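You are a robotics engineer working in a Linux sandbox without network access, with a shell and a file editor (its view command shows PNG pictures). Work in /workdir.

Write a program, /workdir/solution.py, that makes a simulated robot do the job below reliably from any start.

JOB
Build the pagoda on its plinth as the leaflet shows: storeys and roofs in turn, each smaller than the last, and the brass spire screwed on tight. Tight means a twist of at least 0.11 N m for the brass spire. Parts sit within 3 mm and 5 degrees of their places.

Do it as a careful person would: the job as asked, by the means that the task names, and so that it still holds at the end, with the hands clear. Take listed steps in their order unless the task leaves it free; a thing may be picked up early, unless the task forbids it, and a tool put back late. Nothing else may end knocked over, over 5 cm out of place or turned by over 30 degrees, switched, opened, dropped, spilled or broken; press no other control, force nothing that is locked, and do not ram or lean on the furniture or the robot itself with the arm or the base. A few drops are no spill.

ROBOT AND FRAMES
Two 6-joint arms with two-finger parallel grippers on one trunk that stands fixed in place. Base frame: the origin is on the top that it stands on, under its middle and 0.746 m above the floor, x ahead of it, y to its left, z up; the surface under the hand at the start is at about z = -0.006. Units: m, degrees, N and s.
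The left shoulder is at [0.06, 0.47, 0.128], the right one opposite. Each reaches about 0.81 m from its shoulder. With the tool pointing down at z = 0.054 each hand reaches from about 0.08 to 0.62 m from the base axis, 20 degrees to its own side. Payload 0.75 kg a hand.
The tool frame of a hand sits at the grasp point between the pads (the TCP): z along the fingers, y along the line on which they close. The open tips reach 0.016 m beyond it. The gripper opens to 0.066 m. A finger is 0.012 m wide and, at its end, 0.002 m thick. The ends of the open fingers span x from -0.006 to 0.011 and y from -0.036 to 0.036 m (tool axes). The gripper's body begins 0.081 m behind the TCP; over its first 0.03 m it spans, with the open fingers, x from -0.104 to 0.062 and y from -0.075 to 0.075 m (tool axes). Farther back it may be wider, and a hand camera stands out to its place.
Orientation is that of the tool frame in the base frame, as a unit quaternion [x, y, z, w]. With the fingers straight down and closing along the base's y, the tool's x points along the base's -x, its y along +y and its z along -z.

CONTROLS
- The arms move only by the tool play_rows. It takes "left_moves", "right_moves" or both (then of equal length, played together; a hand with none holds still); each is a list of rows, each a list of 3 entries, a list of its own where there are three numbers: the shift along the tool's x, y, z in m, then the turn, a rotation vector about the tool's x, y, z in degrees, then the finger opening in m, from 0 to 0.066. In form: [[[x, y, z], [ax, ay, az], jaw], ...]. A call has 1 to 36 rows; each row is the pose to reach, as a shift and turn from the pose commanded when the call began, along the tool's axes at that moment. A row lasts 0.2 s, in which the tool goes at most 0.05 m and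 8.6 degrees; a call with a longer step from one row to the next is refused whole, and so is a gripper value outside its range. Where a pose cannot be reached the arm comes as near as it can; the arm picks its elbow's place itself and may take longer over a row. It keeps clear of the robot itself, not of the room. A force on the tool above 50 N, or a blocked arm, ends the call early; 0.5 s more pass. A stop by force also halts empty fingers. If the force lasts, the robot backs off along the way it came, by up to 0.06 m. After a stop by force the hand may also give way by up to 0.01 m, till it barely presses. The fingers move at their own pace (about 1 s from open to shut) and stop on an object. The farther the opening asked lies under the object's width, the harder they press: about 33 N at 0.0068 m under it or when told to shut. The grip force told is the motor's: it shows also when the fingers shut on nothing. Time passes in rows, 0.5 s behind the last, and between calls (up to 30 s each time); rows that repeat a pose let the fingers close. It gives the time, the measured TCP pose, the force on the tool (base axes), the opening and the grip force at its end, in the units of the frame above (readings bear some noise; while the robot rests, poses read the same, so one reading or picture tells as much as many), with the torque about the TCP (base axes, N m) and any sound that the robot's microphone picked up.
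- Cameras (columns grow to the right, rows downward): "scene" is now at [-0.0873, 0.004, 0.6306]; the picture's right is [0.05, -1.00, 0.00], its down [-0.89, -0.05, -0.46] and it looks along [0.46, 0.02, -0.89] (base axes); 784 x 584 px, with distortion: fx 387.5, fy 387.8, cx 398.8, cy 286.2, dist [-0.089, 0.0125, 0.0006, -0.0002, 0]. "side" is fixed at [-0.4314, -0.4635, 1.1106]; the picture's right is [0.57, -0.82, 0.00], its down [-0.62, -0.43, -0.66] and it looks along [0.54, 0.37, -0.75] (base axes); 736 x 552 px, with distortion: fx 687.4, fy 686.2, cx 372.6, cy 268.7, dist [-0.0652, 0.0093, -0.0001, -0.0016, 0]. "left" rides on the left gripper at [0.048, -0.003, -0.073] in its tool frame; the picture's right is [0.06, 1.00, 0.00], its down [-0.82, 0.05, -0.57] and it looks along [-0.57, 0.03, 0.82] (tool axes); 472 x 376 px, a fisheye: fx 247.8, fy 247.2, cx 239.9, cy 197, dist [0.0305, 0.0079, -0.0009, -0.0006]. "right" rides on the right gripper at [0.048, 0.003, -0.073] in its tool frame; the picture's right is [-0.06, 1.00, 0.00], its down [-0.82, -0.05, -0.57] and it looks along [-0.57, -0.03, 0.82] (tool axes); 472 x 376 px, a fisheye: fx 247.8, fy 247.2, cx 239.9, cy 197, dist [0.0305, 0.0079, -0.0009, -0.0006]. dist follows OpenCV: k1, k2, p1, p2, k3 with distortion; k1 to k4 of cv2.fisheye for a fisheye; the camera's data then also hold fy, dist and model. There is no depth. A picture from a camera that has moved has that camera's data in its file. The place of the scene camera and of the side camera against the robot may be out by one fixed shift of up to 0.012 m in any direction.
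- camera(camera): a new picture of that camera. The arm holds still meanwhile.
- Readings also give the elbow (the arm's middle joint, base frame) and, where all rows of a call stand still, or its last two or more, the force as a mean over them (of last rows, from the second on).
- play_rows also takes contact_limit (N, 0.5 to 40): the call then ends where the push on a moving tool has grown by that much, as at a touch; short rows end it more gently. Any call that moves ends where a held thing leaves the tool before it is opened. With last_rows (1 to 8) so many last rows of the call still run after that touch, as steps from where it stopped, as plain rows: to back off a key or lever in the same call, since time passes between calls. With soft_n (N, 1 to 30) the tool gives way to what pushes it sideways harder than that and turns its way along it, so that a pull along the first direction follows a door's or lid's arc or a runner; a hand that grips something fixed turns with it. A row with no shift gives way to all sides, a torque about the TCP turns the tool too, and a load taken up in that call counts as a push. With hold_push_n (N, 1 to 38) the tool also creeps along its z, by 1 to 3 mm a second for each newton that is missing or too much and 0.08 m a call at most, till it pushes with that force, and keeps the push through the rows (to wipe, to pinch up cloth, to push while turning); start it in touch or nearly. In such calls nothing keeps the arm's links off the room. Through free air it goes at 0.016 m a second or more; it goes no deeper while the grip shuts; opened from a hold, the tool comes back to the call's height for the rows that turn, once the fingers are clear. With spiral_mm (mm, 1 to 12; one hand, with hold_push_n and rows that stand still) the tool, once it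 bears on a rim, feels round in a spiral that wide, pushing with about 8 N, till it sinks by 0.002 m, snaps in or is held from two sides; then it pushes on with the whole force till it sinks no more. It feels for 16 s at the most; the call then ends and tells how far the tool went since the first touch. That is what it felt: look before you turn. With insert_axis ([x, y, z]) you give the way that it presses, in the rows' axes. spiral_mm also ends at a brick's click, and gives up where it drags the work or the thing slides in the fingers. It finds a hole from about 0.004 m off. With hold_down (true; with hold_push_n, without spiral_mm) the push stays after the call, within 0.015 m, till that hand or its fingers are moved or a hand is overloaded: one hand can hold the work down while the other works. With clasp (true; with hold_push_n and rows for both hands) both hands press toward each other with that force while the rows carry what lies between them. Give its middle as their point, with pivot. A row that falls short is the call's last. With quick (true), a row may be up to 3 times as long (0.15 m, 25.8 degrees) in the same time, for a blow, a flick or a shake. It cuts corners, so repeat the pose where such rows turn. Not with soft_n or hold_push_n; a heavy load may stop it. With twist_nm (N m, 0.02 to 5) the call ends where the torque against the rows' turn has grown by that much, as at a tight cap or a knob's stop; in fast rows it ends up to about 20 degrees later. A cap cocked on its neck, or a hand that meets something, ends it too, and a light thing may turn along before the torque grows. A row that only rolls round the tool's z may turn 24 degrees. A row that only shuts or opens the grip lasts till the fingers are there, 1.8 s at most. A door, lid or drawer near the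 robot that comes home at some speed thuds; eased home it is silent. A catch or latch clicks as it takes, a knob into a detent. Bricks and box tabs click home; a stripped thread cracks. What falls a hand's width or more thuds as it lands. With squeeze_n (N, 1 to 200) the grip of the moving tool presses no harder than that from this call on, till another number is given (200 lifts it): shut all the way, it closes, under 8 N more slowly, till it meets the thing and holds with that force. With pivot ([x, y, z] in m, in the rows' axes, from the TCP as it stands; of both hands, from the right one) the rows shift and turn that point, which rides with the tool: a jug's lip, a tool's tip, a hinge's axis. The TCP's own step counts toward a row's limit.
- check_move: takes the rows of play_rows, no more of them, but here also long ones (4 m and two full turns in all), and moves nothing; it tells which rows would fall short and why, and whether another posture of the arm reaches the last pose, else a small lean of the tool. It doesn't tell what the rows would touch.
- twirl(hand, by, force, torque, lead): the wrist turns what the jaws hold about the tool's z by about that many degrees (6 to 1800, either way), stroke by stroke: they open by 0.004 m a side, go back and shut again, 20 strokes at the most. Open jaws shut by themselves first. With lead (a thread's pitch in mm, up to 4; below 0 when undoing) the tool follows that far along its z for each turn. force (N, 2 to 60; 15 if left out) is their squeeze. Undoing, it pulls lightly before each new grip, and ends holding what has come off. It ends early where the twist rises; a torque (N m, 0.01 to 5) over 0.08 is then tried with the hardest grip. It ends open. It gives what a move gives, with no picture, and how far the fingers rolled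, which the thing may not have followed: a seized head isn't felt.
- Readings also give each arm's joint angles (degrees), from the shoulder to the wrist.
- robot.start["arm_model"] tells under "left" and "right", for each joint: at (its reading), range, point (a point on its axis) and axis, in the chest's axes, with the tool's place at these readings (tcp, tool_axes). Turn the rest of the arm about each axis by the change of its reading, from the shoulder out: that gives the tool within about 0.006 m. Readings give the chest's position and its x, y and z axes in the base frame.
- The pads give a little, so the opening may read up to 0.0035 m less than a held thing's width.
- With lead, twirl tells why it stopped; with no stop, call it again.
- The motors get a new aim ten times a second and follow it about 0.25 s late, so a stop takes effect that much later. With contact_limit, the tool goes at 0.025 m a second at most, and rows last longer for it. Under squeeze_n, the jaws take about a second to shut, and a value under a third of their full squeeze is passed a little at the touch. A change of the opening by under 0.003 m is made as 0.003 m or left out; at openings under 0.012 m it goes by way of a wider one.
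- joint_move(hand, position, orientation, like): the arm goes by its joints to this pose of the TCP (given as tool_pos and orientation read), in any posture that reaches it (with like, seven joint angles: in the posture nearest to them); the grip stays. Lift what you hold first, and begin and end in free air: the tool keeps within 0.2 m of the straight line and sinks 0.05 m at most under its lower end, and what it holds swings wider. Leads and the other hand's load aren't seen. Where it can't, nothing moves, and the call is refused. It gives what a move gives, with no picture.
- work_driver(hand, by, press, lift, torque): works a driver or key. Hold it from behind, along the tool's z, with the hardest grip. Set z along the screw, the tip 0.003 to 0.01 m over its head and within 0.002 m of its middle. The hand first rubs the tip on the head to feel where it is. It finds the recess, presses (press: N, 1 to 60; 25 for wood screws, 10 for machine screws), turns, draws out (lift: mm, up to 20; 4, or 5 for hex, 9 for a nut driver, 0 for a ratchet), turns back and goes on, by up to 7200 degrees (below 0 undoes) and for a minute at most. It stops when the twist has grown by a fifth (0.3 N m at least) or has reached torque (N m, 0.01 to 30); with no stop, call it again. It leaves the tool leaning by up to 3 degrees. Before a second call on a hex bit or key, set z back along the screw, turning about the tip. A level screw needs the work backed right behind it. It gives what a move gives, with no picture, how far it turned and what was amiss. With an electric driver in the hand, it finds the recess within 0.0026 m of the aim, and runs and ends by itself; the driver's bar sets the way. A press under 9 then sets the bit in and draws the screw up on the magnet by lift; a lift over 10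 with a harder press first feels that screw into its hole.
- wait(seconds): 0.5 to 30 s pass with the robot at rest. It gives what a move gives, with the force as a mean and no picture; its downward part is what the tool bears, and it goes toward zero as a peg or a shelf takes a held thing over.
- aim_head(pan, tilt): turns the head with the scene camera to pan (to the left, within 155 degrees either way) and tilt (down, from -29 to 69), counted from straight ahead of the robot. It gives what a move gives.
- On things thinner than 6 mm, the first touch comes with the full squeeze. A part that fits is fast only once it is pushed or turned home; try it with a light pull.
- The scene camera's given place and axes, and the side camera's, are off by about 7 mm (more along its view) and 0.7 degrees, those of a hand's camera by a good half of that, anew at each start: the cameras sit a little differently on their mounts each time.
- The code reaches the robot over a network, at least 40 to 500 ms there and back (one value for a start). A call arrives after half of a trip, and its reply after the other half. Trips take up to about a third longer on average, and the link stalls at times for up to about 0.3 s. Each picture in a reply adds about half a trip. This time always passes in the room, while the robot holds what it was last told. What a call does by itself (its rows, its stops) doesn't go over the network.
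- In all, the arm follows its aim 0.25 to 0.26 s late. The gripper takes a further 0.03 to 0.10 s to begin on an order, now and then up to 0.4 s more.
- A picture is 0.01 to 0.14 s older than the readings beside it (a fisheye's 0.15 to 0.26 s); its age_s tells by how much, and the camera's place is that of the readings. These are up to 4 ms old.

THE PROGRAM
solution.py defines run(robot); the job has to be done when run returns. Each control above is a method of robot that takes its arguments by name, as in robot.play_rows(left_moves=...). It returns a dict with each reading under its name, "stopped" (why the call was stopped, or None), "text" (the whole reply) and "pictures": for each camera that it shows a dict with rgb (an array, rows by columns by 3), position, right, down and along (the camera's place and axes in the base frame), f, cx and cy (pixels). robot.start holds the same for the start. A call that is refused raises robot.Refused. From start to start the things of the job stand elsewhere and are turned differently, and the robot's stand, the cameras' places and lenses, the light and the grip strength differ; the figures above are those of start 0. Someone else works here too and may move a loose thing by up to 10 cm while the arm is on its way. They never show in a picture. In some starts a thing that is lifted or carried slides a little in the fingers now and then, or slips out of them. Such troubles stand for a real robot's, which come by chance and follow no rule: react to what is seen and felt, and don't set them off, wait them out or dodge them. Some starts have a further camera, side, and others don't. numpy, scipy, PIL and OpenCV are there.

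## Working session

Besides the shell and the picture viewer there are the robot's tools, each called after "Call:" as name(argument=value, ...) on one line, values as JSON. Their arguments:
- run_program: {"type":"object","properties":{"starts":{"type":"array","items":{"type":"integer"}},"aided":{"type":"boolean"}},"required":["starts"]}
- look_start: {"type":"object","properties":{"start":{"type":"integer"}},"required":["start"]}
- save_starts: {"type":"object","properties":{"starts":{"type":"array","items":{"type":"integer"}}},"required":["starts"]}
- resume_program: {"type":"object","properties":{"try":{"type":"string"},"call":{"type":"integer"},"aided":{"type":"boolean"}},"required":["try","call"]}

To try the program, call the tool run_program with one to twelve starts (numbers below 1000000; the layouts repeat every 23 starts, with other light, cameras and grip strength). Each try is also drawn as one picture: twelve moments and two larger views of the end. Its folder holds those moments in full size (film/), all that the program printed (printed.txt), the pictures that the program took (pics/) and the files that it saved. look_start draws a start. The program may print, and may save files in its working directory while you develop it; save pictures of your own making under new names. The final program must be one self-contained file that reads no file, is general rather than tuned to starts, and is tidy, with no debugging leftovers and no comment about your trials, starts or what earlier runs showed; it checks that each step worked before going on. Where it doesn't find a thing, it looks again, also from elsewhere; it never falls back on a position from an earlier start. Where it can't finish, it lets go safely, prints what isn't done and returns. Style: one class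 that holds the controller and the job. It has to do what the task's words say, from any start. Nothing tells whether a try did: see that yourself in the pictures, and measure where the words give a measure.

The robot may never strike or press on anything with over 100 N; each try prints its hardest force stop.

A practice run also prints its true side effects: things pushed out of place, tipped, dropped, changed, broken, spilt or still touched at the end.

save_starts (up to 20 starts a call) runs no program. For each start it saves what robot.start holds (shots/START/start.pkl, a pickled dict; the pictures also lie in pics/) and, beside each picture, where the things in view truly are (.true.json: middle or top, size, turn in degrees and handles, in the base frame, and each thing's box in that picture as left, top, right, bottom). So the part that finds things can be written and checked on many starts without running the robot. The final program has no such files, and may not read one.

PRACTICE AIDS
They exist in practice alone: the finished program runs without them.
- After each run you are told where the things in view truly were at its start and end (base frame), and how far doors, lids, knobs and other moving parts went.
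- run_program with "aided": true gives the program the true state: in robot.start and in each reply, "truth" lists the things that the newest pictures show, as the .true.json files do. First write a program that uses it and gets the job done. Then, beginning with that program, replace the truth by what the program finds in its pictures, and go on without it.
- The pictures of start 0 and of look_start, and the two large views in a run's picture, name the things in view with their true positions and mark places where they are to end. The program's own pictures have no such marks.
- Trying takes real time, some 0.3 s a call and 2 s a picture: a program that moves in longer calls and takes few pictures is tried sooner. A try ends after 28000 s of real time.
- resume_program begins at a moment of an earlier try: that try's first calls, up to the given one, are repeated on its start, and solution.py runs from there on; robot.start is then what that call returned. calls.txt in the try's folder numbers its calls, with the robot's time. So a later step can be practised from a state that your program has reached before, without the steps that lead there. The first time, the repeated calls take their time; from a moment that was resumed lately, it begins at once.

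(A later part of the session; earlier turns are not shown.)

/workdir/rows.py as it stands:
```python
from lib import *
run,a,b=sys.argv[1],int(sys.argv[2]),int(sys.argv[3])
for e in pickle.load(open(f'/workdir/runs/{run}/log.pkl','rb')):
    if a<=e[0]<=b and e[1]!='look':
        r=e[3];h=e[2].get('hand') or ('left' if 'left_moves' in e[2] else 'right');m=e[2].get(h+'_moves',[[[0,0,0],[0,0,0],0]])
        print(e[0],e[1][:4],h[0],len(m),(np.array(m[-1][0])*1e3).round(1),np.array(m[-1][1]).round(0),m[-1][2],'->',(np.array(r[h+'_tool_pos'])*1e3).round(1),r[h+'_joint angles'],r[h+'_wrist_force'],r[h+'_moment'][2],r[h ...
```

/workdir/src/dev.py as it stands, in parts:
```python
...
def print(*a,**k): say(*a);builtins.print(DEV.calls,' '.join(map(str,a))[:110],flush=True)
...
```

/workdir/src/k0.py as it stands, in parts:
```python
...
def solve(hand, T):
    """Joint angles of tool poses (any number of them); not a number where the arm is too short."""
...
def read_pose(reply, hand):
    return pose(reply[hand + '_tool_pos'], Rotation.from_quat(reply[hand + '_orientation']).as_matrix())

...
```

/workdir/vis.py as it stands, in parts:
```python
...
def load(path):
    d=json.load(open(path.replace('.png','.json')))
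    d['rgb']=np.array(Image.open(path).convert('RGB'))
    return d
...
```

```bash
cd /workdir && cut -c1-220 runs/046_start105101/log.txt | head -70; cat runs/046_start105101/printed.txt; awk '{print $3}' runs/045_start105101/calls.txt | sed -n 95,340p | uniq -c | awk '{printf "%s%s ", $1, substr($2,1,1)}'; python3 mock.py '[14]'
```

```text
15 survey [0, 1, 2, 3, 4, 5, 6, 7, 8, 9] [251.  -8.  -3.] [0.252, -0.008, 0.02] 94.0
15 pick right 1 0 10 1.00 [ 72. -13. 147. -10.  38.  43.] at [ 0.15 -0.25 -0.  ] [0. 0. 1.] t 14.6
17  locate right 1 moved 1.3 0.79 trim [ 0.  -0.1  0.1  1.5 -0.7  1.1]
18   approach [-0.7 -0.7 -0.9]
19  locate right 1 moved 1.2 0.85 trim 
26  hold 0.85 [ -7.4  -0.  -29.7   0.1   9.8  -0. ] gap 0.057
29  tower left 0.62 [ 0.4 -1.2  0.5  0.3  0.   0.1] [ 0.2 -0.1  0.2 -1.   0.3 -1.6]
30  hold 0.88 [ -7.4  -0.  -29.7   0.2   9.7  -0. ] gap 0.057
31  offset 0.63 0.61 [-1.9 -5.2 50.7 -0.   0.7 -1.5] true [-5.8  2.4 49.  -2. ] tilt 0 [-1.8, -3.7, -1.2]
33   approach [ 0.2 -0.3 -0.5]
34  offset 0.59 0.59 [ 0.6 -0.4 14.4  0.   0.  -0.2] true [-1.   0.1 12.  -1. ] tilt 0 [-0.2, 0.8, 0.8]
41  lower None [0.3, -2.8, 7.3]
42  offset 0.60 0.58 [ 0.4  0.7  1.2  0.3  0.1 -0.2] true [ 1.  -0.1  0.  -1. ] tilt 0 [0.3, -2.8, 7.3]
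45  placed true [ 1.  -0.1  0.  -0. ] tilt 0
48 survey [0, 2, 3, 4, 5, 6, 7, 8, 9] [252.  -8.  -3.] [0.252, -0.008, 0.02] 94.0
48 pick left 2 0 10 1.01 [-20.   9. 120.   3.  42. -16.] at [ 0.41  0.35 -0.  ] [0. 0. 1.] t 69.5
50  locate left 2 moved 1.6 0.73 trim [ 0.5 -0.1  0.4 -0.7 -0.4 -1.6]
52   approach [-1.  -0.1  0.6]
53  locate left 2 moved 0.5 0.72 trim 
60  hold 0.70 [ -8.3   0.  -35.4  -0.1  10.3   0. ] gap 0.0551
64  tower right 0.64 [-0.1  1.5  0.5 -0.3 -0.2  0.7] [-0.5 -0.1  0.2  1.7 -0.8  1. ]
65  hold 0.71 [ -8.3   0.  -35.4  -0.2  10.2  -0. ] gap 0.0551
66  offset 0.55 0.64 [-1.8  2.3 48.1  0.8  0.1  1.2] true [-1.9  2.1 46.   1. ] tilt 0 [-1.9, 3.9, -1.8]
68   approach [ 0.1  0.6 -0.5]
69  offset 0.62 0.58 [ 0.1  1.3 14.4  0.4 -0.1 -0.1] true [ 0. -0. 13. -0.] tilt 1 [-0.5, -1.7, 1.5]
70   approach [ 0.1 -0.5 -0. ]
71  offset 0.63 0.57 [-0.1  0.1 14.5  0.   0.1 -0.2] true [-0.1 -1.  13.  -0. ] tilt 1 [-0.2, -0.1, 1.0]
78  lower None [0.4, 0.3, 8.2]
79  offset 0.62 0.41 [ 1.  -0.5  0.4  0.7  0.1  0.2] true [ 0.  0.  0. -0.] tilt 0 [0.4, 0.3, 8.2]
82  placed true [ 0.  0.  0. -0.] tilt 0
86 survey [0, 3, 4, 5, 6, 7, 8, 9] [251.  -8.  -3.] [0.252, -0.008, 0.02] 94.0
86 pick left 3 180 0 0.50 [-49. -21. 153.  -0.  47.  48.] at [ 0.17  0.35 -0.  ] [0. 0. 1.] t 130.1
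88  locate left 3 moved 1.0 0.71 trim [ 0.5 -0.1  0.5 -0.6 -0.4 -1.8]
89   approach [-0.4  0.6 -1.6]
90  locate left 3 moved 0.5 0.72 trim 
94 Trouble: the left arm stopped short: out of reach
96 survey [0, 3, 4, 5, 6, 7, 8, 9] [252.  -8.  -3.] [0.252, -0.008, 0.02] 94.0
96 pick left 3 270 -20 0.50 [-62.  -7. 144.  13.  60.  26.] at [ 0.17  0.35 -0.  ] [0. 0. 1.] t 146.7
98  locate left 3 moved 0.7 0.89 trim [ 0.5 -0.1  0.5 -0.5 -0.5 -1.9]
99   approach [-0.2 -0.  -1. ]
100  locate left 3 moved 0.7 0.87 trim 
107  hold 0.85 [  1.9  -0.1 -29.4  -0.5 -19.9  -0.3] gap 0.0486
110  tower right 0.64 [ 2.7  0.6  0.6 -0.1  0.2  0.3] [-0.3 -0.1  0.1  1.7 -0.9  1.2]
111  hold 0.88 [  1.7   0.1 -29.1  -0.1 -19.8  -0.2] gap 0.0486
112  offset 0.87 0.64 [-3.   2.4 48.9  0.8 -0.5  0.3] true [-3.9  2.3 48.   0. ] tilt 1 [-4.6, 6.5, -3.0]
114   approach [-0.   0.2 -1.3]
115  offset 0.86 0.59 [-0.2 -0.  13.1  0.1 -0.1  0.2] true [-1.   0.1 13.   0. ] tilt 1 [3.3, -4.9, 0.1]
122  lower None [0.8, -3.0, 1.7]
123  offset 0.88 0.65 [ 0.4  0.1 -0.2 -0.6 -0.1 -0.1] true [-1.   0.1  0.   0. ] tilt 1 [0.8, -3.0, 1.7]
126  placed true [-1.   0.1  0.   0. ] tilt 0
130 survey [0, 4, 5, 6, 7, 8, 9] [252.  -8.  -3.] [0.252, -0.008, 0.02] 94.0
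130 pick right 4 0 20 1.01 [46. 41. 67. -9. 54. 25.] at [ 0.49 -0.06 -0.  ] [0. 0. 1.] t 203.2
132  locate right 4 moved 1.3 0.78 trim [-0.4 -0.   0.2  1.7 -0.9  1.3]
133   approach [ 0.5 -0.8  0.2]
134  locate right 4 moved 0.1 0.74 trim 
141  hold 0.67 [-10.6  -0.  -34.1   0.2  19.9   0. ] gap 0.0471
145  tower left 0.45 [ 0.  -0.8 -0.3  0.1 -0.4 -0.3] [ 0.5 -0.1  0.5 -0.6 -0.4 -2.1]
146  hold 0.69 [-10.6   0.  -34.1   0.3  19.9   0. ] gap 0.0471
147  offset 0.51 0.45 [-0.9 -0.3 44.1  0.2  0.7 -1. ] true [-1.   0.1 42.  -1. ] tilt 1 [2.6, 4.3, 0.3]
150   approach [-0.1  0.3  0.3]
151  offset 0.55 0.48 [ 0.3 -0.6 14.8 -0.4 -0.1  0.4] true [-1.   0.1 13.  -0. ] tilt 1 [-0.2, 1.7, 1.4]
158  lower None [1.2, -0.9, 3.6]
159  offset 0.56 0.44 [ 0.6  0.9  0.4 -0.1 -0.2  0.5] true [-0.1 -1.   0.  -0. ] tilt 0 [1.2, -0.9, 3.6]
162  placed true [-0.  0.  0. -0.] tilt 0
166 survey [0, 5, 6, 7, 8, 9] [251.  -8.  -3.] [0.252, -0.008, 0.02] 94.0
166 pick right 5 0 10 1.00 [ 52.   3. 129.  -7.  39.  29.] at [ 0.27 -0.22 -0.  ] [0. 0. 1.] t 261.8
168  locate right 5 moved 1.3 0.80 trim [-0.4 -0.1  0.2  1.7 -0.9  1.3]
170   approach [-0.9 -0.8  0.3]
171  locate right 5 moved 0.9 0.81 trim 
178  hold 0.87 [ -8.5  -0.  -30.9   0.2  10.5  -0.2] gap 0.0407
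94 Trouble: the left arm stopped short: out of reach
616 The pagoda is built; the twist on the spire read 0.32 N m.
246s 14 OK  1r10 2l10 3l-20 4r20 5r10 6l10 7l20 8r20 9r68 9r20 4s
```

View /workdir/runs/045_start105101/film.png

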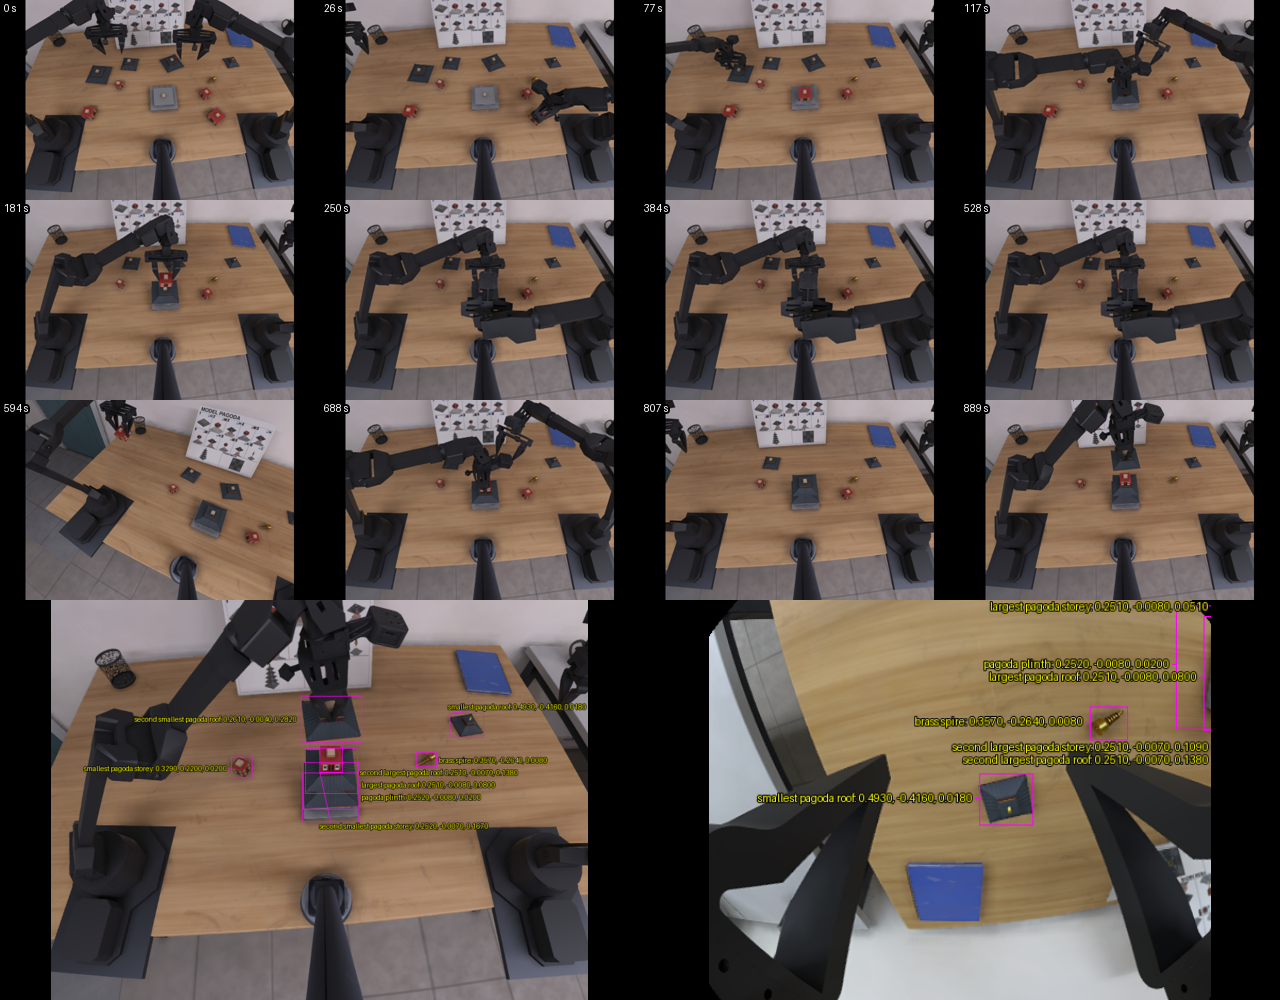

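```bash
cd /workdir && python3 - <<'E'
L=[l.split() for l in open('runs/045_start105101/calls.txt') if l[0].isdigit()]
t0=0;out=''
for l in L:
    n,t,k=int(l[0]),float(l[1]),l[3]
    if 84<n<380: out+=('\n%d C '%n if k=='camera' else ('%.1f '%(t-t0) if k=='play_rows' else k+' '))
    t0=t
print(out)
import pickle
d=pickle.load(open('shots/0/start.pkl','rb'))
for h in('left','right'):
    print([(j['at'],j['range']) for j in d['arm_model'][h]['joints']] if 'joints' in d['arm_model'][h] else d['arm_model'][h])
from lib import *
for h in('left','right'): print(np.degrees(solve(h,read_pose(d,h))),d[h+'_joint angles'])
E
```

```text
85 C 5.3 
87 C 2.2 
89 C 1.2 1.6 1.6 1.7 1.6 1.6 1.6 3.4 
98 C 5.4 
100 C 1.9 1.8 1.8 1.8 1.8 1.8 
107 C 1.2 1.6 1.6 1.7 1.5 1.7 
114 C 4.3 5.0 
117 C 
118 C 
119 C 2.2 1.7 1.9 1.8 1.8 1.8 
126 C 1.9 1.8 1.8 1.9 1.8 1.8 
133 C 1.9 1.8 1.8 1.8 1.8 2.0 
140 C 1.9 1.8 1.8 1.9 1.8 1.8 
147 C 1.9 1.8 1.8 1.8 1.8 1.8 
154 C 1.9 1.8 1.9 1.8 1.8 1.8 
161 C 1.9 1.8 1.8 1.9 1.8 1.8 
168 C 1.7 1.6 1.6 1.6 1.8 
174 C 1.7 
176 C 
177 C 2.0 1.8 1.8 1.8 1.8 1.8 
184 C 1.9 1.9 1.8 1.8 1.8 1.8 
191 C 1.9 1.8 1.8 1.8 1.9 1.8 
198 C 1.9 1.8 1.8 1.8 1.8 1.8 
205 C 1.9 1.8 1.9 1.9 1.8 1.8 
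212 C 1.9 1.8 1.8 1.8 1.8 1.8 
219 C 1.9 1.8 1.8 1.9 1.8 1.8 
226 C 1.9 1.8 1.8 1.8 1.8 1.8 
233 C 1.8 1.6 1.6 1.6 1.8 
239 C 1.7 
241 C 
242 C 2.0 1.8 1.8 1.8 1.8 1.8 
249 C 1.9 1.8 1.9 1.8 1.8 1.8 
256 C 1.9 1.8 1.8 1.9 1.7 1.9 
263 C 1.9 1.8 1.9 1.9 1.8 1.8 
270 C 1.9 1.8 1.8 1.8 1.8 1.9 
277 C 1.9 1.8 1.8 1.8 1.8 1.9 
284 C 1.9 1.8 1.8 1.8 1.9 1.8 
291 C 1.9 1.8 1.8 1.8 1.8 1.8 
298 C 1.7 1.7 1.6 1.6 1.8 1.6 1.8 
306 C 1.7 
308 C 
309 C 1.9 1.9 2.0 2.0 2.0 2.1 
316 C 1.9 1.8 1.8 1.8 1.9 1.8 
323 C 1.9 1.8 1.8 1.9 1.8 1.8 
330 C 1.9 1.8 1.8 1.8 1.9 1.8 
337 C 1.9 1.8 1.8 1.8 1.8 2.0 
344 C 2.0 1.8 1.8 1.8 1.8 1.8 
351 C 2.0 1.8 1.8 1.8 1.8 1.8 
358 C 2.0 1.8 1.8 1.8 1.8 1.8 
365 C 1.9 1.9 1.8 1.8 1.8 1.8 1.6 4.8 4.6 1.2 
376 C aim_head 
378 C 2.9 
{'at': [39.61, 3.89, 0.0, 81.54, 0.06, 95.94, 39.42], 'range': [[-175.0, 175.0], [-104.0, 70.0], [0.0, 0.0], [2.0, 178.0], [-175.0, 175.0], [-105.0, 126.0], [-175.0, 175.0]], 'point': [[0.06, 0.47, -0.048], [0.06, 0.47, 0.0], [0.06, 0.47, 0.0], [0.1214, 0.4192, 0.2953], [0.275, 0.2921, 0.3113], [0.3518, 0.2285, 0.3193], [0.3498, 0.23, 0.2145]], 'axis': [[0.0, 0.0, -1.0], [0.6375, 0.7704, 0.0], [0.0, 0.0, 0.0], [0.6375, 0.7704, 0.0], [-0.768, 0.6355, -0.0798], [0.6376, 0.7704, -0.0011], [0.019, -0.0143, 0.9997]], 'slides': [False, False, False, False, False, False, False], 'tcp': [0.3481, 0.2314, 0.1196], 'tool_axes': [[-0.9998, 0.0025, 0.0182], [0.0027, 0.9999, 0.0143], [-0.0182, 0.0143, -0.9997]]}
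{'at': [52.83, 20.06, 0.0, 65.86, 0.05, 95.42, 52.46], 'range': [[-175.0, 175.0], [-104.0, 70.0], [0.0, 0.0], [2.0, 178.0], [-175.0, 175.0], [-105.0, 126.0], [-175.0, 175.0]], 'point': [[0.06, -0.47, -0.048], [0.06, -0.47, 0.0], [0.06, -0.47, 0.0], [0.156, -0.3434, 0.2614], [0.2765, -0.1844, 0.2756], [0.3368, -0.105, 0.2827], [0.3352, -0.1069, 0.178]], 'axis': [[0.0, 0.0, 1.0], [-0.7969, 0.6042, 0.0], [0.0, 0.0, 0.0], [-0.7969, 0.6042, 0.0], [0.6026, 0.7949, 0.0711], [-0.7969, 0.6041, 0.0009], [-0.0149, -0.0181, -0.9997]], 'slides': [False, False, False, False, False, False, False], 'tcp': [0.3339, -0.1086, 0.0831], 'tool_axes': [[-0.9999, -0.0056, 0.0142], [-0.0059, 0.9998, -0.0181], [-0.0141, -0.0181, -0.9997]]}
[-39.59   3.78  81.59  -0.04  95.94 -39.48] [39.6, 3.9, 0.0, 81.5, 0.1, 95.9, 39.4]
[52.86 19.93 65.97  0.01 95.41 52.51] [52.8, 20.1, 0.0, 65.9, 0.1, 95.4, 52.5]
```

```bash
cd /workdir && python3 rows.py 046_start105101 87 96; python3 - <<'E'
import pickle
from lib import *
for e in pickle.load(open('runs/046_start105101/log.pkl','rb')):
    if 90<=e[0]<=94 and e[1]!='look': print(e[0],e[3]['text'][:900],'\n')
L=[l.split() for l in open('runs/045_start105101/calls.txt') if l[0].isdigit()]
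t0=0;out=''
for l in L:
    n,t,k=int(l[0]),float(l[1]),l[3]
    if 378<n: out+=('\n%d C '%n if k=='camera' else ('%.1f '%(t-t0) if k=='play_rows' else k+' '))
    t0=t
print(out)
E
```

```text
87 play l 14 [ 121.9 -137.3  193. ] [ 1. -1. 97.] 0.066 -> [175.8 341.   86.9] [48.7, -29.5, 0.0, 145.5, -0.6, 64.0, -49.2] [1.7, -1.0, 1.2] 0.02 0.0661 
89 play l 6 [ 0.1 -3.7 39.2] [1. 0. 0.] 0.066 -> [173.1 340.9  49.6] [49.4, -24.3, 0.0, 150.4, -0.6, 54.4, -49.2] [0.0, -0.3, 0.9] -0.01 0.0661 
91 play l 3 [ 0.  0. -0.] [-0. -0.  0.] 0.066 -> [173.  340.9  49.6] [49.4, -24.3, 0.0, 150.4, -0.6, 54.4, -49.2] [0.1, 0.5, 1.2] 0.02 0.0661 
92 play l 5 [-0.3  0.1 15.1] [ 0. -0.  0.] 0.066 -> [173.8 339.9  35.6] [49.4, -21.7, 0.0, 151.8, -0.6, 50.2, -49.2] [0.4, -0.8, 2.1] 0.02 0.0661 
93 play l 5 [-0.  0.  3.] [ 0. -0.  0.] 0.066 -> [173.7 340.1  35.2] [49.4, -21.7, 0.0, 151.9, -0.6, 50.1, -49.2] [0.1, -0.4, 1.9] 0.01 0.0661  ('left hand out of reach, approached as far as the arm can', "row 5 (row 5: the arm would meet the robot's body; short by 0.003 m and 0.0 degrees)")
94 join l 1 [0. 0. 0.] [0 0 0] 0 -> [169.6 344.8  49.2] [49.4, -24.5, 0.0, 150.6, -0.6, 55.5, -49.2] [-0.1, -0.1, -1.6] -0.01 0.0661 
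95 play l 14 [ 149.7  104.3 -229.9] [ -1.  -1. -97.] 0.066 -> [297.2 468.1 281. ] [1.0, -21.9, 0.0, 101.8, -0.7, 100.5, -1.9] [-3.0, -1.0, -2.9] -0.05 0.0661 
91 time: 139.2
left_tool_pos: [0.173, 0.3409, 0.0496]
left_orientation: [0.759, 0.651, 0.004, -0.004]
left_wrist_force: [0.1, 0.5, 1.2]
left_mean force: [0.38, 0.13, 1.68]
left_moment: [0.03, 0.02, 0.02]
left_finger_gap: 0.0661
left_finger_force: 0.0
left_joint angles: [49.4, -24.3, 0.0, 150.4, -0.6, 54.4, -49.2]
left_elbow: [0.0151, 0.5231, 0.426]
right_tool_pos: [0.2992, -0.4709, 0.2807]
right_orientation: [-0.017, 1.0, -0.014, -0.007]
right_wrist_force: [3.0, 0.0, 1.0]
right_mean force: [3.02, 0.22, 1.88]
right_moment: [0.04, -0.01, 0.07]
right_finger_gap: 0.0661
right_finger_force: 0.1
right_joint angles: [1.1, -21.3, 0.0, 101.5, -1.7, 100.7, -1.1]
right_elbow: [0.0059, -0.471, 0.429]
left joints allow a turn about the tool's z of: [10.0, -100.0]
chest position: [-0.0001, -0.0001, 0.1281]
chest axes: [[1.0, 0.0, 0.0], [0.0, 1.0, 0.0], [0.0, 0.0, 1.0]]
head pan, tilt: [-0.1, 61.9] 

92 time: 140.8
left_tool_pos: [0.1738, 0.3399, 0.0356]
left_orientation: [0.76, 0.65, 0.003, -0.003]
left_wrist_force: [0.4, -0.8, 2.1]
left_moment: [0.05, 0.0, 0.02]
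left_finger_gap: 0.0661
left_finger_force: 0.1
left_joint angles: [49.4, -21.7, 0.0, 151.8, -0.6, 50.2, -49.2]
left_elbow: [0.0241, 0.5119, 0.429]
right_tool_pos: [0.2992, -0.4709, 0.2807]
right_orientation: [-0.017, 1.0, -0.014, -0.007]
right_wrist_force: [2.6, 0.0, 1.8]
right_moment: [0.06, -0.05, 0.0]
right_finger_gap: 0.0661
right_finger_force: 0.0
right_joint angles: [1.1, -21.3, 0.0, 101.5, -1.7, 100.7, -1.1]
right_elbow: [0.0059, -0.471, 0.429]
left joints allow a turn about the tool's z of: [0.0, -90.0]
chest position: [-0.0001, -0.0001, 0.1281]
chest axes: [[1.0, 0.0, 0.0], [0.0, 1.0, 0.0], [0.0, 0.0, 1.0]]
head pan, tilt: [-0.1, 61.9] 

93 time: 142.4
left_tool_pos: [0.1737, 0.3401, 0.0352]
left_orientation: [0.76, 0.65, 0.003, -0.003]
left_wrist_force: [0.1, -0.4, 1.9]
left_moment: [0.05, 0.03, 0.01]
left_finger_gap: 0.0661
left_finger_force: 0.1
left_joint angles: [49.4, -21.7, 0.0, 151.9, -0.6, 50.1, -49.2]
left_elbow: [0.0241, 0.5119, 0.429]
left hand out of reach, approached as far as the arm can: row 5 (row 5: the arm would meet the robot's body; short by 0.003 m and 0.0 degrees)
right_tool_pos: [0.2992, -0.4709, 0.2807]
right_orientation: [-0.017, 1.0, -0.014, -0.007]
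right_wrist_force: [2.5, 0.1, 1.5]
right_moment: [0.02, -0.03, 0.08]
right_finger_gap: 0.0661
right_finger_force: 0.0
right_joint angles: [1.1, -21.3, 0.0, 101.5, -1.7, 100.7, -1.1]
right_elbow: [0.0059, -0.471, 0.429]
left joints allow a turn about the tool's z of: [0.0, -90.0]
chest position: [-0.0001, -0.0001, 0.1281]
chest axes: [[1.0, 0.0, 0.0], [ 

94 time: 143.3
left_tool_pos: [0.1696, 0.3448, 0.0492]
left_orientation: [0.76, 0.65, 0.004, -0.014]
left_wrist_force: [-0.1, -0.1, -1.6]
left_moment: [0.02, -0.03, -0.01]
left_finger_gap: 0.0661
left_finger_force: 0.0
left_joint angles: [49.4, -24.5, 0.0, 150.6, -0.6, 55.5, -49.2]
left_elbow: [0.0138, 0.523, 0.426]
right_tool_pos: [0.2992, -0.4709, 0.2807]
right_orientation: [-0.017, 1.0, -0.014, -0.007]
right_wrist_force: [3.1, 0.1, 1.9]
right_moment: [0.01, -0.02, 0.04]
right_finger_gap: 0.0661
right_finger_force: 0.0
right_joint angles: [1.1, -21.3, 0.0, 101.5, -1.7, 100.7, -1.1]
right_elbow: [0.0059, -0.471, 0.429]
chest position: [-0.0001, -0.0001, 0.1281]
chest axes: [[1.0, 0.0, 0.0], [0.0, 1.0, 0.0], [0.0, 0.0, 1.0]]
head pan, tilt: [-0.1, 61.9] 

2.9 
380 C 1.9 1.9 1.8 1.6 1.6 1.6 1.6 1.2 1.4 1.7 2.2 aim_head 
393 C 4.0 
395 C 1.9 1.8 1.8 1.8 1.9 1.8 
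402 C 1.2 1.7 1.6 1.6 1.4 1.6 
409 C 5.0 1.3 5.0 1.0 
414 C 
415 C 
416 C 1.9 1.9 2.0 2.0 2.1 2.0 
423 C 2.1 1.8 2.0 2.0 2.1 2.0 
430 C 2.1 1.8 2.0 2.0 2.0 
436 C 2.2 1.8 2.0 2.0 2.0 2.0 
443 C 2.2 1.8 2.0 2.0 2.0 2.0 
450 C 2.2 1.8 2.0 2.0 2.0 
456 C 1.7 1.6 1.7 1.6 1.6 1.6 1.6 1.8 
465 C 1.5 1.6 
468 C 4.7 1.0 4.3 
472 C 5.7 
474 C 2.3 2.2 
477 C 1.3 1.6 1.6 1.6 1.6 1.6 
484 C 3.4 4.7 
487 C 
488 C 
489 C 2.0 2.0 
492 C 1.7 1.6 1.7 1.6 1.6 1.6 1.6 1.8 
501 C 1.7 1.6 
504 C 4.5 4.2 
507 C 4.3 
509 C 1.9 
511 C 1.5 1.6 1.6 1.7 1.6 1.6 
518 C 3.8 4.7 
521 C 
522 C 
523 C 2.1 
525 C 1.8 1.6 1.6 1.6 1.6 1.6 1.8 
533 C 1.8 1.6 
536 C 4.6 4.1 
539 C 4.7 
541 C 2.0 1.8 2.0 2.0 2.0 2.0 
548 C 1.5 1.6 1.7 1.6 1.6 1.6 
555 C 3.6 joint_move 
```

View /workdir/runs/045_start216315/film.png

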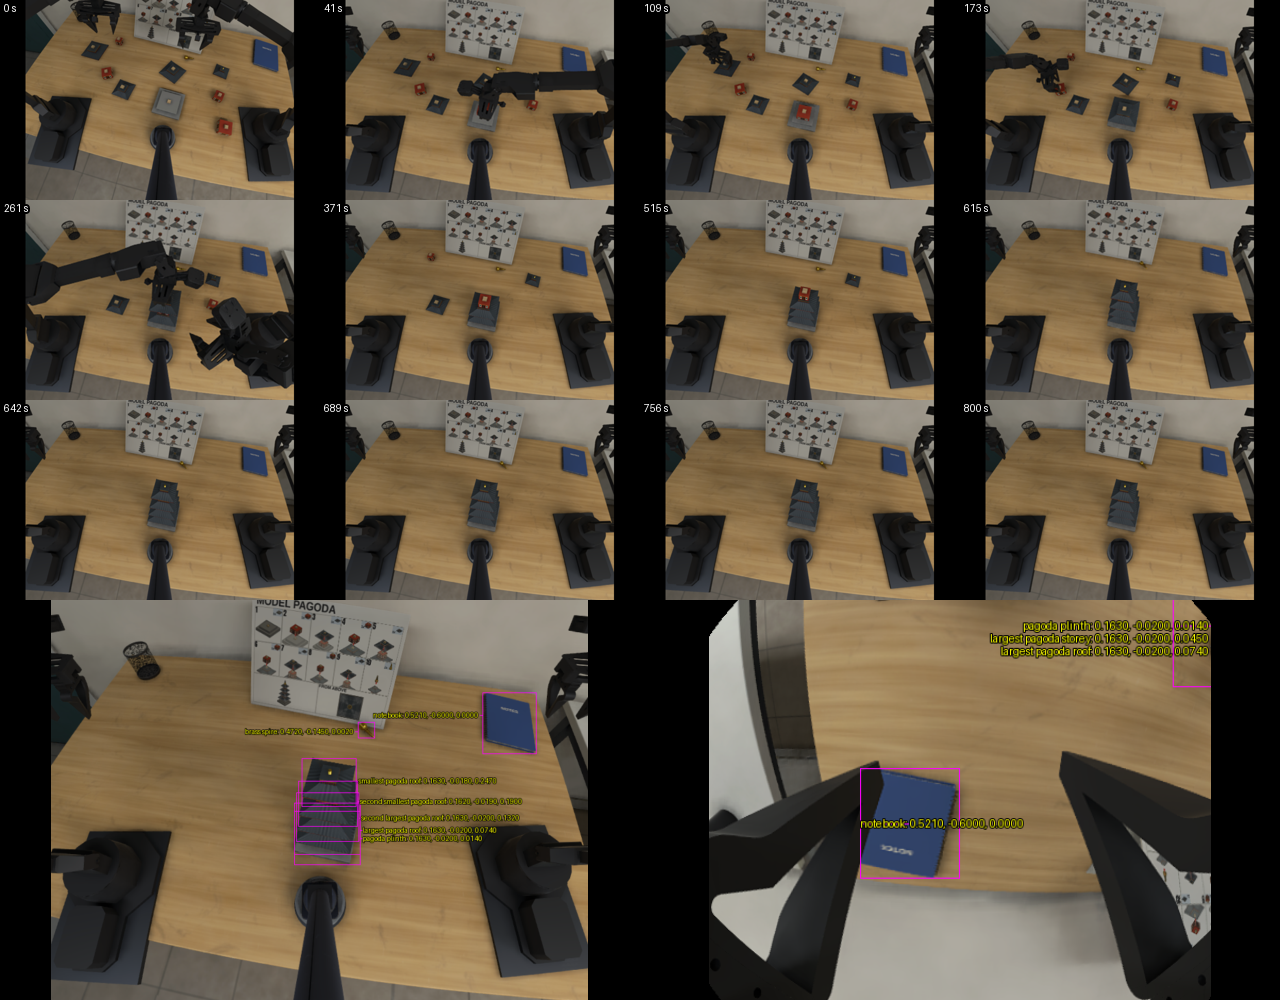

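```bash
cd /workdir && cat src/v2.py | sed -n 1,104p; sed -n 1,142p src/v3.py
```

```text
# The parts and the fingers

def peg(z, stuff):
    return [(8, z, stuff), (8, z + 8, WOOD), (6.2, z + 10, WOOD), (0, z + 10, WOOD)]

def make_plinth():
    shape = lathe(4, [(65, 3.4, RISER), (65, 18.4, RISER), (47.5, 18.4, STONE), (47.5, 31, RISER)] + peg(31, STONE))
    shape.edges = np.delete(shape.edges, range(12, 16), 0)  # The foot of the upper step lies in shadow.
    return SimpleNamespace(name='plinth', stuff=STONE, shape=shape, half=0.065, rise=0.031, sure=0.45)

def make_storey(number, wall):
    half = wall / 1000
    shape = lathe(4, [(wall, 0, RED), (wall, 25.4, WALL), (wall, 27.5, GOLD), (wall, 30, WALL)] + peg(30, RED))
    paint(shape, half, [(0.385 * half, 0.785 * half, 0.0048, 0.0231, FRAME), (0, 0.28 * half, 0.001, 0.023, DOOR),
                        (0.45 * half, 0.715 * half, 0.0111, 0.0197, PANE)])
    pitches = FROM_ABOVE + [*range(48, 181, 12), *range(-168, -35, 12)]
    return SimpleNamespace(name=f'storey {number}', stuff=RED, shape=shape, half=half, rise=0.030, width=2 * half,
                           tips=0.013, sure=0.45, yaws=QUARTERS, pitches=pitches, faces=(0, 90, 180))

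def make_roof(number, eave, deck):
    profile = [(eave, 0, SLATE), (eave, 3, RAIL), (eave, 4.4, SLATE), (deck, 15.6, SLATE), (deck, 23.9, RAIL),
               (deck, 26.3, GOLD), (deck, 28, SLATE)]
    profile += peg(28, SLATE) if number < 4 else [(2.4, 28, SLATE), (2.4, 37, BRASS), (0, 37, BRASS)]
    return SimpleNamespace(name=f'roof {number}', stuff=SLATE, shape=lathe(4, profile), half=eave / 1000, rise=0.028,
                           width=deck / 500, tips=0.0185, sure=0.45, yaws=QUARTERS, pitches=FROM_ABOVE, faces=(0,))

def make_spire():
    profile = [(11.5, 0), (11.5, 12.8), (8.4, 16.5), (4.3, 20.1)]
    for r, z in zip(np.linspace(6.8, 4.8, 5), np.linspace(21.9, 41.9, 5)):
        profile += [(r - 1.5, z - 1), (r, z - 1), (r, z + 1), (r - 1.5, z + 1)]
    profile += [(2.2, 46.6), (3.95, 49.3), (0.9, 55), (0, 55)]
    pitches = [*range(0, 31, 5)] + [sign * pitch for sign in (1, -1) for pitch in (68, 73, 78, 90, 102, 114, 126, 138)]
    shape = lathe(20, [(*point, BRASS) for point in profile])
    return SimpleNamespace(name='spire', stuff=BRASS, shape=shape, half=0.0115, rise=0.055, width=0.023,
                           sure=0.35, yaws=range(0, 360, 12), pitches=pitches, faces=(0, 102))

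# The parts in building order. A grip on one is given by a yaw and a pitch in its axes, a face by its tilt from upright.
FROM_ABOVE = [-20, -10, 0, 10, 20, 30, 36]
PARTS = [make_plinth(), make_storey(1, 29), make_roof(1, 60, 27.7), make_storey(2, 25), make_roof(2, 52.5, 23.75),
         make_storey(3, 21), make_roof(3, 45, 19.85), make_storey(4, 17), make_roof(4, 37.5, 13.7), make_spire()]
SPIRE = len(PARTS) - 1
OPEN = 0.066
FINGER_EDGES = np.array([[(9.66, 0.03, 16.91), (-0.58, -0.06, 16.83)], [(-0.94, 0.12, 15.31), (-23.74, 6.43, -51.52)],
                         [(8.32, 1.73, 18.49), (17.69, 21.26, -27.41)], [(10.89, 6.17, -42.69), (18.80, 7.31, -51.12)],
                         [(4.35, 7.69, -54.72), (19.60, 8.00, -54.60)]]) / 1000
FINGER_HULL = np.array([(10.5, -0.3, 17.5), (-1.5, -0.5, 17.5), (-25, 6, -52), (-26, 30, -60), (40, 30, -60),
                        (25, 22, -35), (19, 21, -27), (10, 3, 18)]) / 1000

def alone(k):
    """One part as a group."""
    return [(PARTS[k].shape, np.eye(4))]

def finger_mask(view, mount, gap):
    mask = np.zeros(view.rgb.shape[:2], np.uint8)
    for side in (-1, 1):
        corners = project(view, carry(inv(mount), (FINGER_HULL + (0, gap / 2, 0)) * (1, side, 1)))
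        cv2.fillConvexPoly(mask, cv2.convexHull(np.round(corners).astype(np.int32)), 1)
    return cv2.dilate(mask, np.ones((3, 3))) > 0

def finger_solids(gap):
    """Both fingers as a shape that hides what lies behind it."""
    hulls = [ConvexHull((FINGER_HULL + (0, gap / 2, 0)) * (1, side, 1)).equations * (1, 1, 1, -1) for side in (-1, 1)]
    return SimpleNamespace(edges=np.zeros((0, 4, 3)), planes=np.array(hulls),
                           stuffs=np.full((2, len(hulls[0])), FINGER), round=False, panels=[])

def find_mount(views, nominal):
    """Where a hand's camera truly sits on the tool, from the edges of the open fingers in its pictures."""
    points, runs, signs = [], [], []
    for side in (-1, 1):
        for (a, b), sign, count in zip(FINGER_EDGES, (1, 1, -1, 1, -1), (3, 14, 14, 6, 6)):
            share = np.linspace(0.06, 0.92, count) if count > 6 else np.linspace(0.2, 0.8, count)
            points += list((a + share[:, None] * (b - a) + (0, OPEN / 2, 0)) * (1, side, 1))
            runs += [(b - a) * (1, side, 1) * 0.01] * count
            signs += [-sign * side] * count
    points, view = np.array(points), views[0]
    greys = [v.smooth.mean(2) for v in views]

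    def seen(mount, X=points):
        return project(view, carry(inv(mount), X))

    def contrast(image, pixels, step):
        return sample(image, pixels + step * across) - sample(image, pixels - step * across)

    across = unit(seen(nominal, points + runs) - seen(nominal))[:, ::-1] * (1, -1) * np.array(signs)[:, None]
    span = np.arange(-0.012, 0.0121, 0.0008)
    shifts = np.stack(np.meshgrid(span, span, span), -1).reshape(-1, 3)
    pixels = seen(nominal, points - shifts[:, None])
    rises = [contrast(np.log(grey + 20), pixels, 2.5) for grey in greys]
    scores = (np.clip(rises, -0.1, 0.5).mean(0) * inside(view, pixels)).sum(1)
    mount = pose(shifts[scores.argmax()]) @ nominal
    firmness = inv(spread(0.004, 0.004, 0.3, 0.3))
    for reach in (5, 3, 2.5, 2.5):
        pixels, s = seen(mount), np.arange(-reach, reach + 0.01, 0.25)[:, None]
        rise = sum(contrast(grey, pixels + s[..., None] * across, 0.5) for grey in greys)
        peak = np.maximum(rise, 0) ** 2 * (np.abs(s - s[rise.argmax(0), 0]) < 2)
        offset = (peak * s).sum(0) / (peak.sum(0) + 1e-9)
        J = np.stack([((seen(mount @ twist(1e-6 * e)) - pixels) * across).sum(1) for e in np.eye(6)], 1) / 1e-6
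        x, strayed = np.zeros(6), untwist(inv(nominal) @ mount)
        for _ in range(5):
            weight = (rise.max(0) > 5 * len(views)) * inside(view, pixels) / (0.16 + (offset - J @ x) ** 2)
            x = np.linalg.solve(J.T @ (J * weight[:, None]) + firmness, J.T @ (weight * offset) - firmness @ strayed)
        mount = mount @ twist(x)
    return mount

# Searching pictures

def spread(across, up, tilt, yaw):
    """Covariance of a pose from its deviations in m and degrees."""
    return np.diag(np.r_[across, across, up, np.radians([tilt, tilt, yaw])] ** 2)

def lattice(span, step, heights=(0,)):
    line = np.arange(-span, span + 1e-9, step)
    return np.stack(np.meshgrid(line, line, heights), -1).reshape(-1, 3)

def search(view, group, guesses, shifts, doubt, others=(), keep=2, blur=None, rank=lambda found: found.score):
    """The best fit after trying each guess (base frame) at each shift."""
    back = inv(view.pose)
    step = np.diff(np.unique(shifts[:, 0])).min(initial=1) * view.focal[0] / np.linalg.norm((back @ guesses[0])[:3, 3])
    blur = blur or float(np.clip(0.5 * step, 1, 3))
    slopes = np.stack(np.gradient(cv2.GaussianBlur(tint(view.smooth), (0, 0), blur), axis=(1, 0)), -1) * 2.5 * blur
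    slopes[view.hidden] = 0
    slopes = np.pad(slopes, ((1, 1), (1, 1), (0, 0), (0, 0)))
    ranked = []
    for guess in guesses:
        rim = outline(view, group, back @ guess, others, spacing=5)
        if rim is not None:
            pixels = project(view, carry(back @ guess, rim.points) + (shifts @ back[:3, :3].T)[:, None])
            u, v = np.clip(np.round(pixels) + 1, 0, view.size + 1).astype(int).transpose(2, 0, 1)
            wanted = (rim.change[:, :, None] * rim.across[:, None]).astype(np.float32)
            match = np.maximum(np.einsum('snck,nck->sn', slopes[v, u], wanted), 0) ** 2
            scores = (match / (match + 0.05)) @ rim.weight / rim.weight.sum()
            ranked.append((scores.max(), back @ pose(shifts[scores.argmax()]) @ guess))
    ranked.sort(key=lambda entry: -entry[0])
    reaches = (7, 4, 3, 2) if blur > 1.5 else (4, 2, 2)
    fits = [fit(view, group, T, doubt, others, reaches=reaches) for _, T in ranked[:keep]]
    return max(fits, key=rank, default=missed(back @ guesses[0], doubt))

CELL = 0.0025
LYING = pose((0, 0, 0.0088)) @ turn('y', 102) @ pose((0, 0, -0.012))

def ramp(image, low, high):
    return np.clip((image - low) / (high - low), 0, 1)

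def disc(radius):
    return cv2.getStructuringElement(cv2.MORPH_ELLIPSE, (2 * int(radius / CELL) + 1,) * 2)

def top_view(view, centre, span):
    """The picture laid on a level square round centre: each cell's place, and its colour against the table's."""
    line = np.arange(-span, span, CELL)
    places = np.stack(np.broadcast_arrays(centre[0] + line[:, None], centre[1] + line, centre[2]), -1)
    X = carry(inv(view.pose), places)
    pixels = project(view, X)
    masked = sample((view.hidden | view.known).astype(np.float32), pixels)
    seen = inside(view, pixels) & (X[..., 2] > 0.02) & (masked < 0.5)
    tints = tint(sample(view.smooth, pixels))
    warm = seen & (tints[..., 1:].sum(-1) > 0.3)
    table = np.median(tints[warm], 0) if warm.any() else TINTS[TABLE]
    light, red, yellow = (tints - table).transpose(2, 0, 1)
    dark, grey = ramp(-light, 0.08, 0.25), ramp(-(red + yellow) / table[1:].sum(), 0.3, 0.6)
    like = {RED: ramp(red, 0.25, 0.6), SLATE: grey * dark, STONE: grey * (1 - 0.7 * dark),
            BRASS: ramp(red + yellow, 0.15, 0.6) * ramp(-red, -0.65, -0.4)}
    return SimpleNamespace(places=places, seen=seen, light=light, red=red, dark=dark, grey=grey, like=like)

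def coloured(view, k, T):
    """Whether the picture has a storey's or roof's colour where its pose (in the camera's frame) puts it."""
    middle = carry(view.pose @ T, (0, 0, 0.012))
    top = top_view(view, middle, 0.2)
    return top.like[PARTS[k].stuff][np.linalg.norm(top.places - middle, axis=-1) < PARTS[k].half].mean() > 0.15

def spots(view, stuff, centre, span, count):
    """Poses on the table where the colours suggest a part of this material, likeliest first."""
    height, size = {RED: (0.022, 0.012), SLATE: (0.008, 0.027), STONE: (0.02, 0.04), BRASS: (0.009, 0.01)}[stuff]
    top = top_view(view, centre + (0, 0, height), span)
    body = (top.like[stuff] * top.seen).astype(np.float32)
    body = cv2.morphologyEx(body, cv2.MORPH_CLOSE, disc(min(0.7 * size, 0.02)))
    likely = cv2.GaussianBlur(body, (0, 0), size / CELL) - 0.6 * cv2.GaussianBlur(body, (0, 0), 2.5 * size / CELL)
    peaks = np.argwhere((likely == cv2.dilate(likely, disc(0.025))) & (likely > 0.06))
    found = []
    for i, j in peaks[np.argsort(-likely[tuple(peaks.T)])][:count]:
        place, yaw = top.places[i, j] - (0, 0, height), 0
        if stuff == BRASS:
            away = top.places[..., :2] - place[:2]
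            far = np.linalg.norm(away, axis=-1)
            tail = (away * (body * (far > 0.016) * (far < 0.045))[..., None]).sum((0, 1))
            yaw = np.degrees(np.arctan2(tail[1], tail[0]))
        found.append(pose(place) @ turn('z', yaw))
    return found

def find_parts(view, wanted, centre, span):
    """Fits (in the camera's frame) of those wanted parts that stand on the table round centre."""
    found, near = {}, view.fisheye
    shifts = lattice(0.018, 0.003, (-0.012, 0, 0.012)) if near else lattice(0.012, 0.003)
    doubt = spread(0.01, 0.01, 4 if near else 1, 6)
    for stuff in sorted({PARTS[k].stuff for k in wanted}):
        kin = [k for k, part in enumerate(PARTS) if part.stuff == stuff]
        for spot in spots(view, stuff, np.array(centre), span, 3 if near or stuff == BRASS else len(kin) + 4):
            if stuff != BRASS:
                guesses = [spot @ turn('z', a) for a in range(0, 90, 10)]
                fits = {k: search(view, alone(k), guesses, shifts, doubt) for k in kin}
            elif near:
                fits = {SPIRE: find_spire(view, spot[:3, 3], 0.018)}
            else:  # From afar the spire is too small to fit, so its colour has to do.
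                if not any(np.linalg.norm((view.pose @ f.pose - spot)[:2, 3]) < 0.04 for f in found.values()):
                    found.setdefault(SPIRE, missed(inv(view.pose) @ spot @ LYING, None))
                continue
            k = max(fits, key=lambda k: fits[k].score)
            least = found[k].score if k in found else PARTS[k].sure
            if k in wanted and fits[k].score > least and fits[k].support > 30:
                found[k] = fits[k]
    return found

def find_spire(view, place, span):
    """The best fit of the spire, standing or lying any way, within span of a place on the table."""
    lying, rolled = [pose(place) @ turn('z', a) @ LYING for a in range(0, 360, 8)], [0.1, 0.01, 0.01]
    ways = [(lying, np.diag([0.002, 0.004, 0.004] + rolled) ** 2), ([pose(place)], spread(0.004, 0.002, 0.5, 0.5))]
    return max((search(view, alone(SPIRE), guesses, lattice(span, 0.002), doubt, keep=4, blur=2, rank=evidence)
                for guesses, doubt in ways), key=evidence)

def find_tumbled(view, k, middle, others):
    """The best fit of a storey or roof that may lie on any face, or lean on something, round about middle."""
    turns = [(a, tilt, b) for tilt in (12, 30) for a in range(0, 360, 45) for b in range(0, 90, 13)]
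    turns += [(a, tilt, 0) for tilt in (65, 90, 115, 156) for a in range(0, 360, 12)]
    turns += [(a, 180, 0) for a in range(0, 90, 13)]
    guesses = [pose(middle) @ turn('z', a) @ turn('y', tilt) @ turn('z', b) @ pose((0, 0, -0.015))
               for a, tilt, b in turns]
    depths, blur = ((-0.018, 0, 0.018), 3) if view.fisheye else ((0,), 1.6)
    shifts = lattice(0.028, 0.004, depths) @ facing(middle - view.pose[:3, 3]).T
    return search(view, alone(k), guesses, shifts, spread(0.01, 0.01, 8, 8), others, keep=12, blur=blur, rank=evidence)

def find_leaflet(view, table):
    """The leaning leaflet as a box, by the line where its paper meets the table."""
    top = top_view(view, (0.55, 0, table), 0.55)
    paper = np.where(top.seen, top.grey * (1 - 0.5 * top.dark), 0.4).astype(np.float32)
    x, y = np.meshgrid(*[np.arange(-0.3, 0.301, CELL)] * 2, indexing='ij')
    best = (0.35, None)
    for yaw in range(-36, 37, 2):
        back, side = carry(turn('z', -yaw), np.stack([x, y, 0 * x], -1)).transpose(2, 0, 1)[:2]
        strip = (np.abs(back) < 0.02) & (np.abs(side) < 0.205)
        ends = (back > 0) & (back < 0.04) & (np.abs(side) > 0.23) & (np.abs(side) < 0.28)
        kernel = np.sign(back) * strip / (strip.sum() / 2) - 0.6 * ends / ends.sum()
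        score = cv2.filter2D(paper, -1, kernel.astype(np.float32))[:, 70:-70]
        if score.max() > best[0]:
            place = top.places[:, 70:-70][np.unravel_index(score.argmax(), score.shape)]
            best = (score.max(), pose(place) @ turn('z', yaw))
    return None if best[1] is None else box(best[1] @ turn('y', 18) @ pose((0.03, 0, 0.135)), 0.03, 0.215, 0.145)
```

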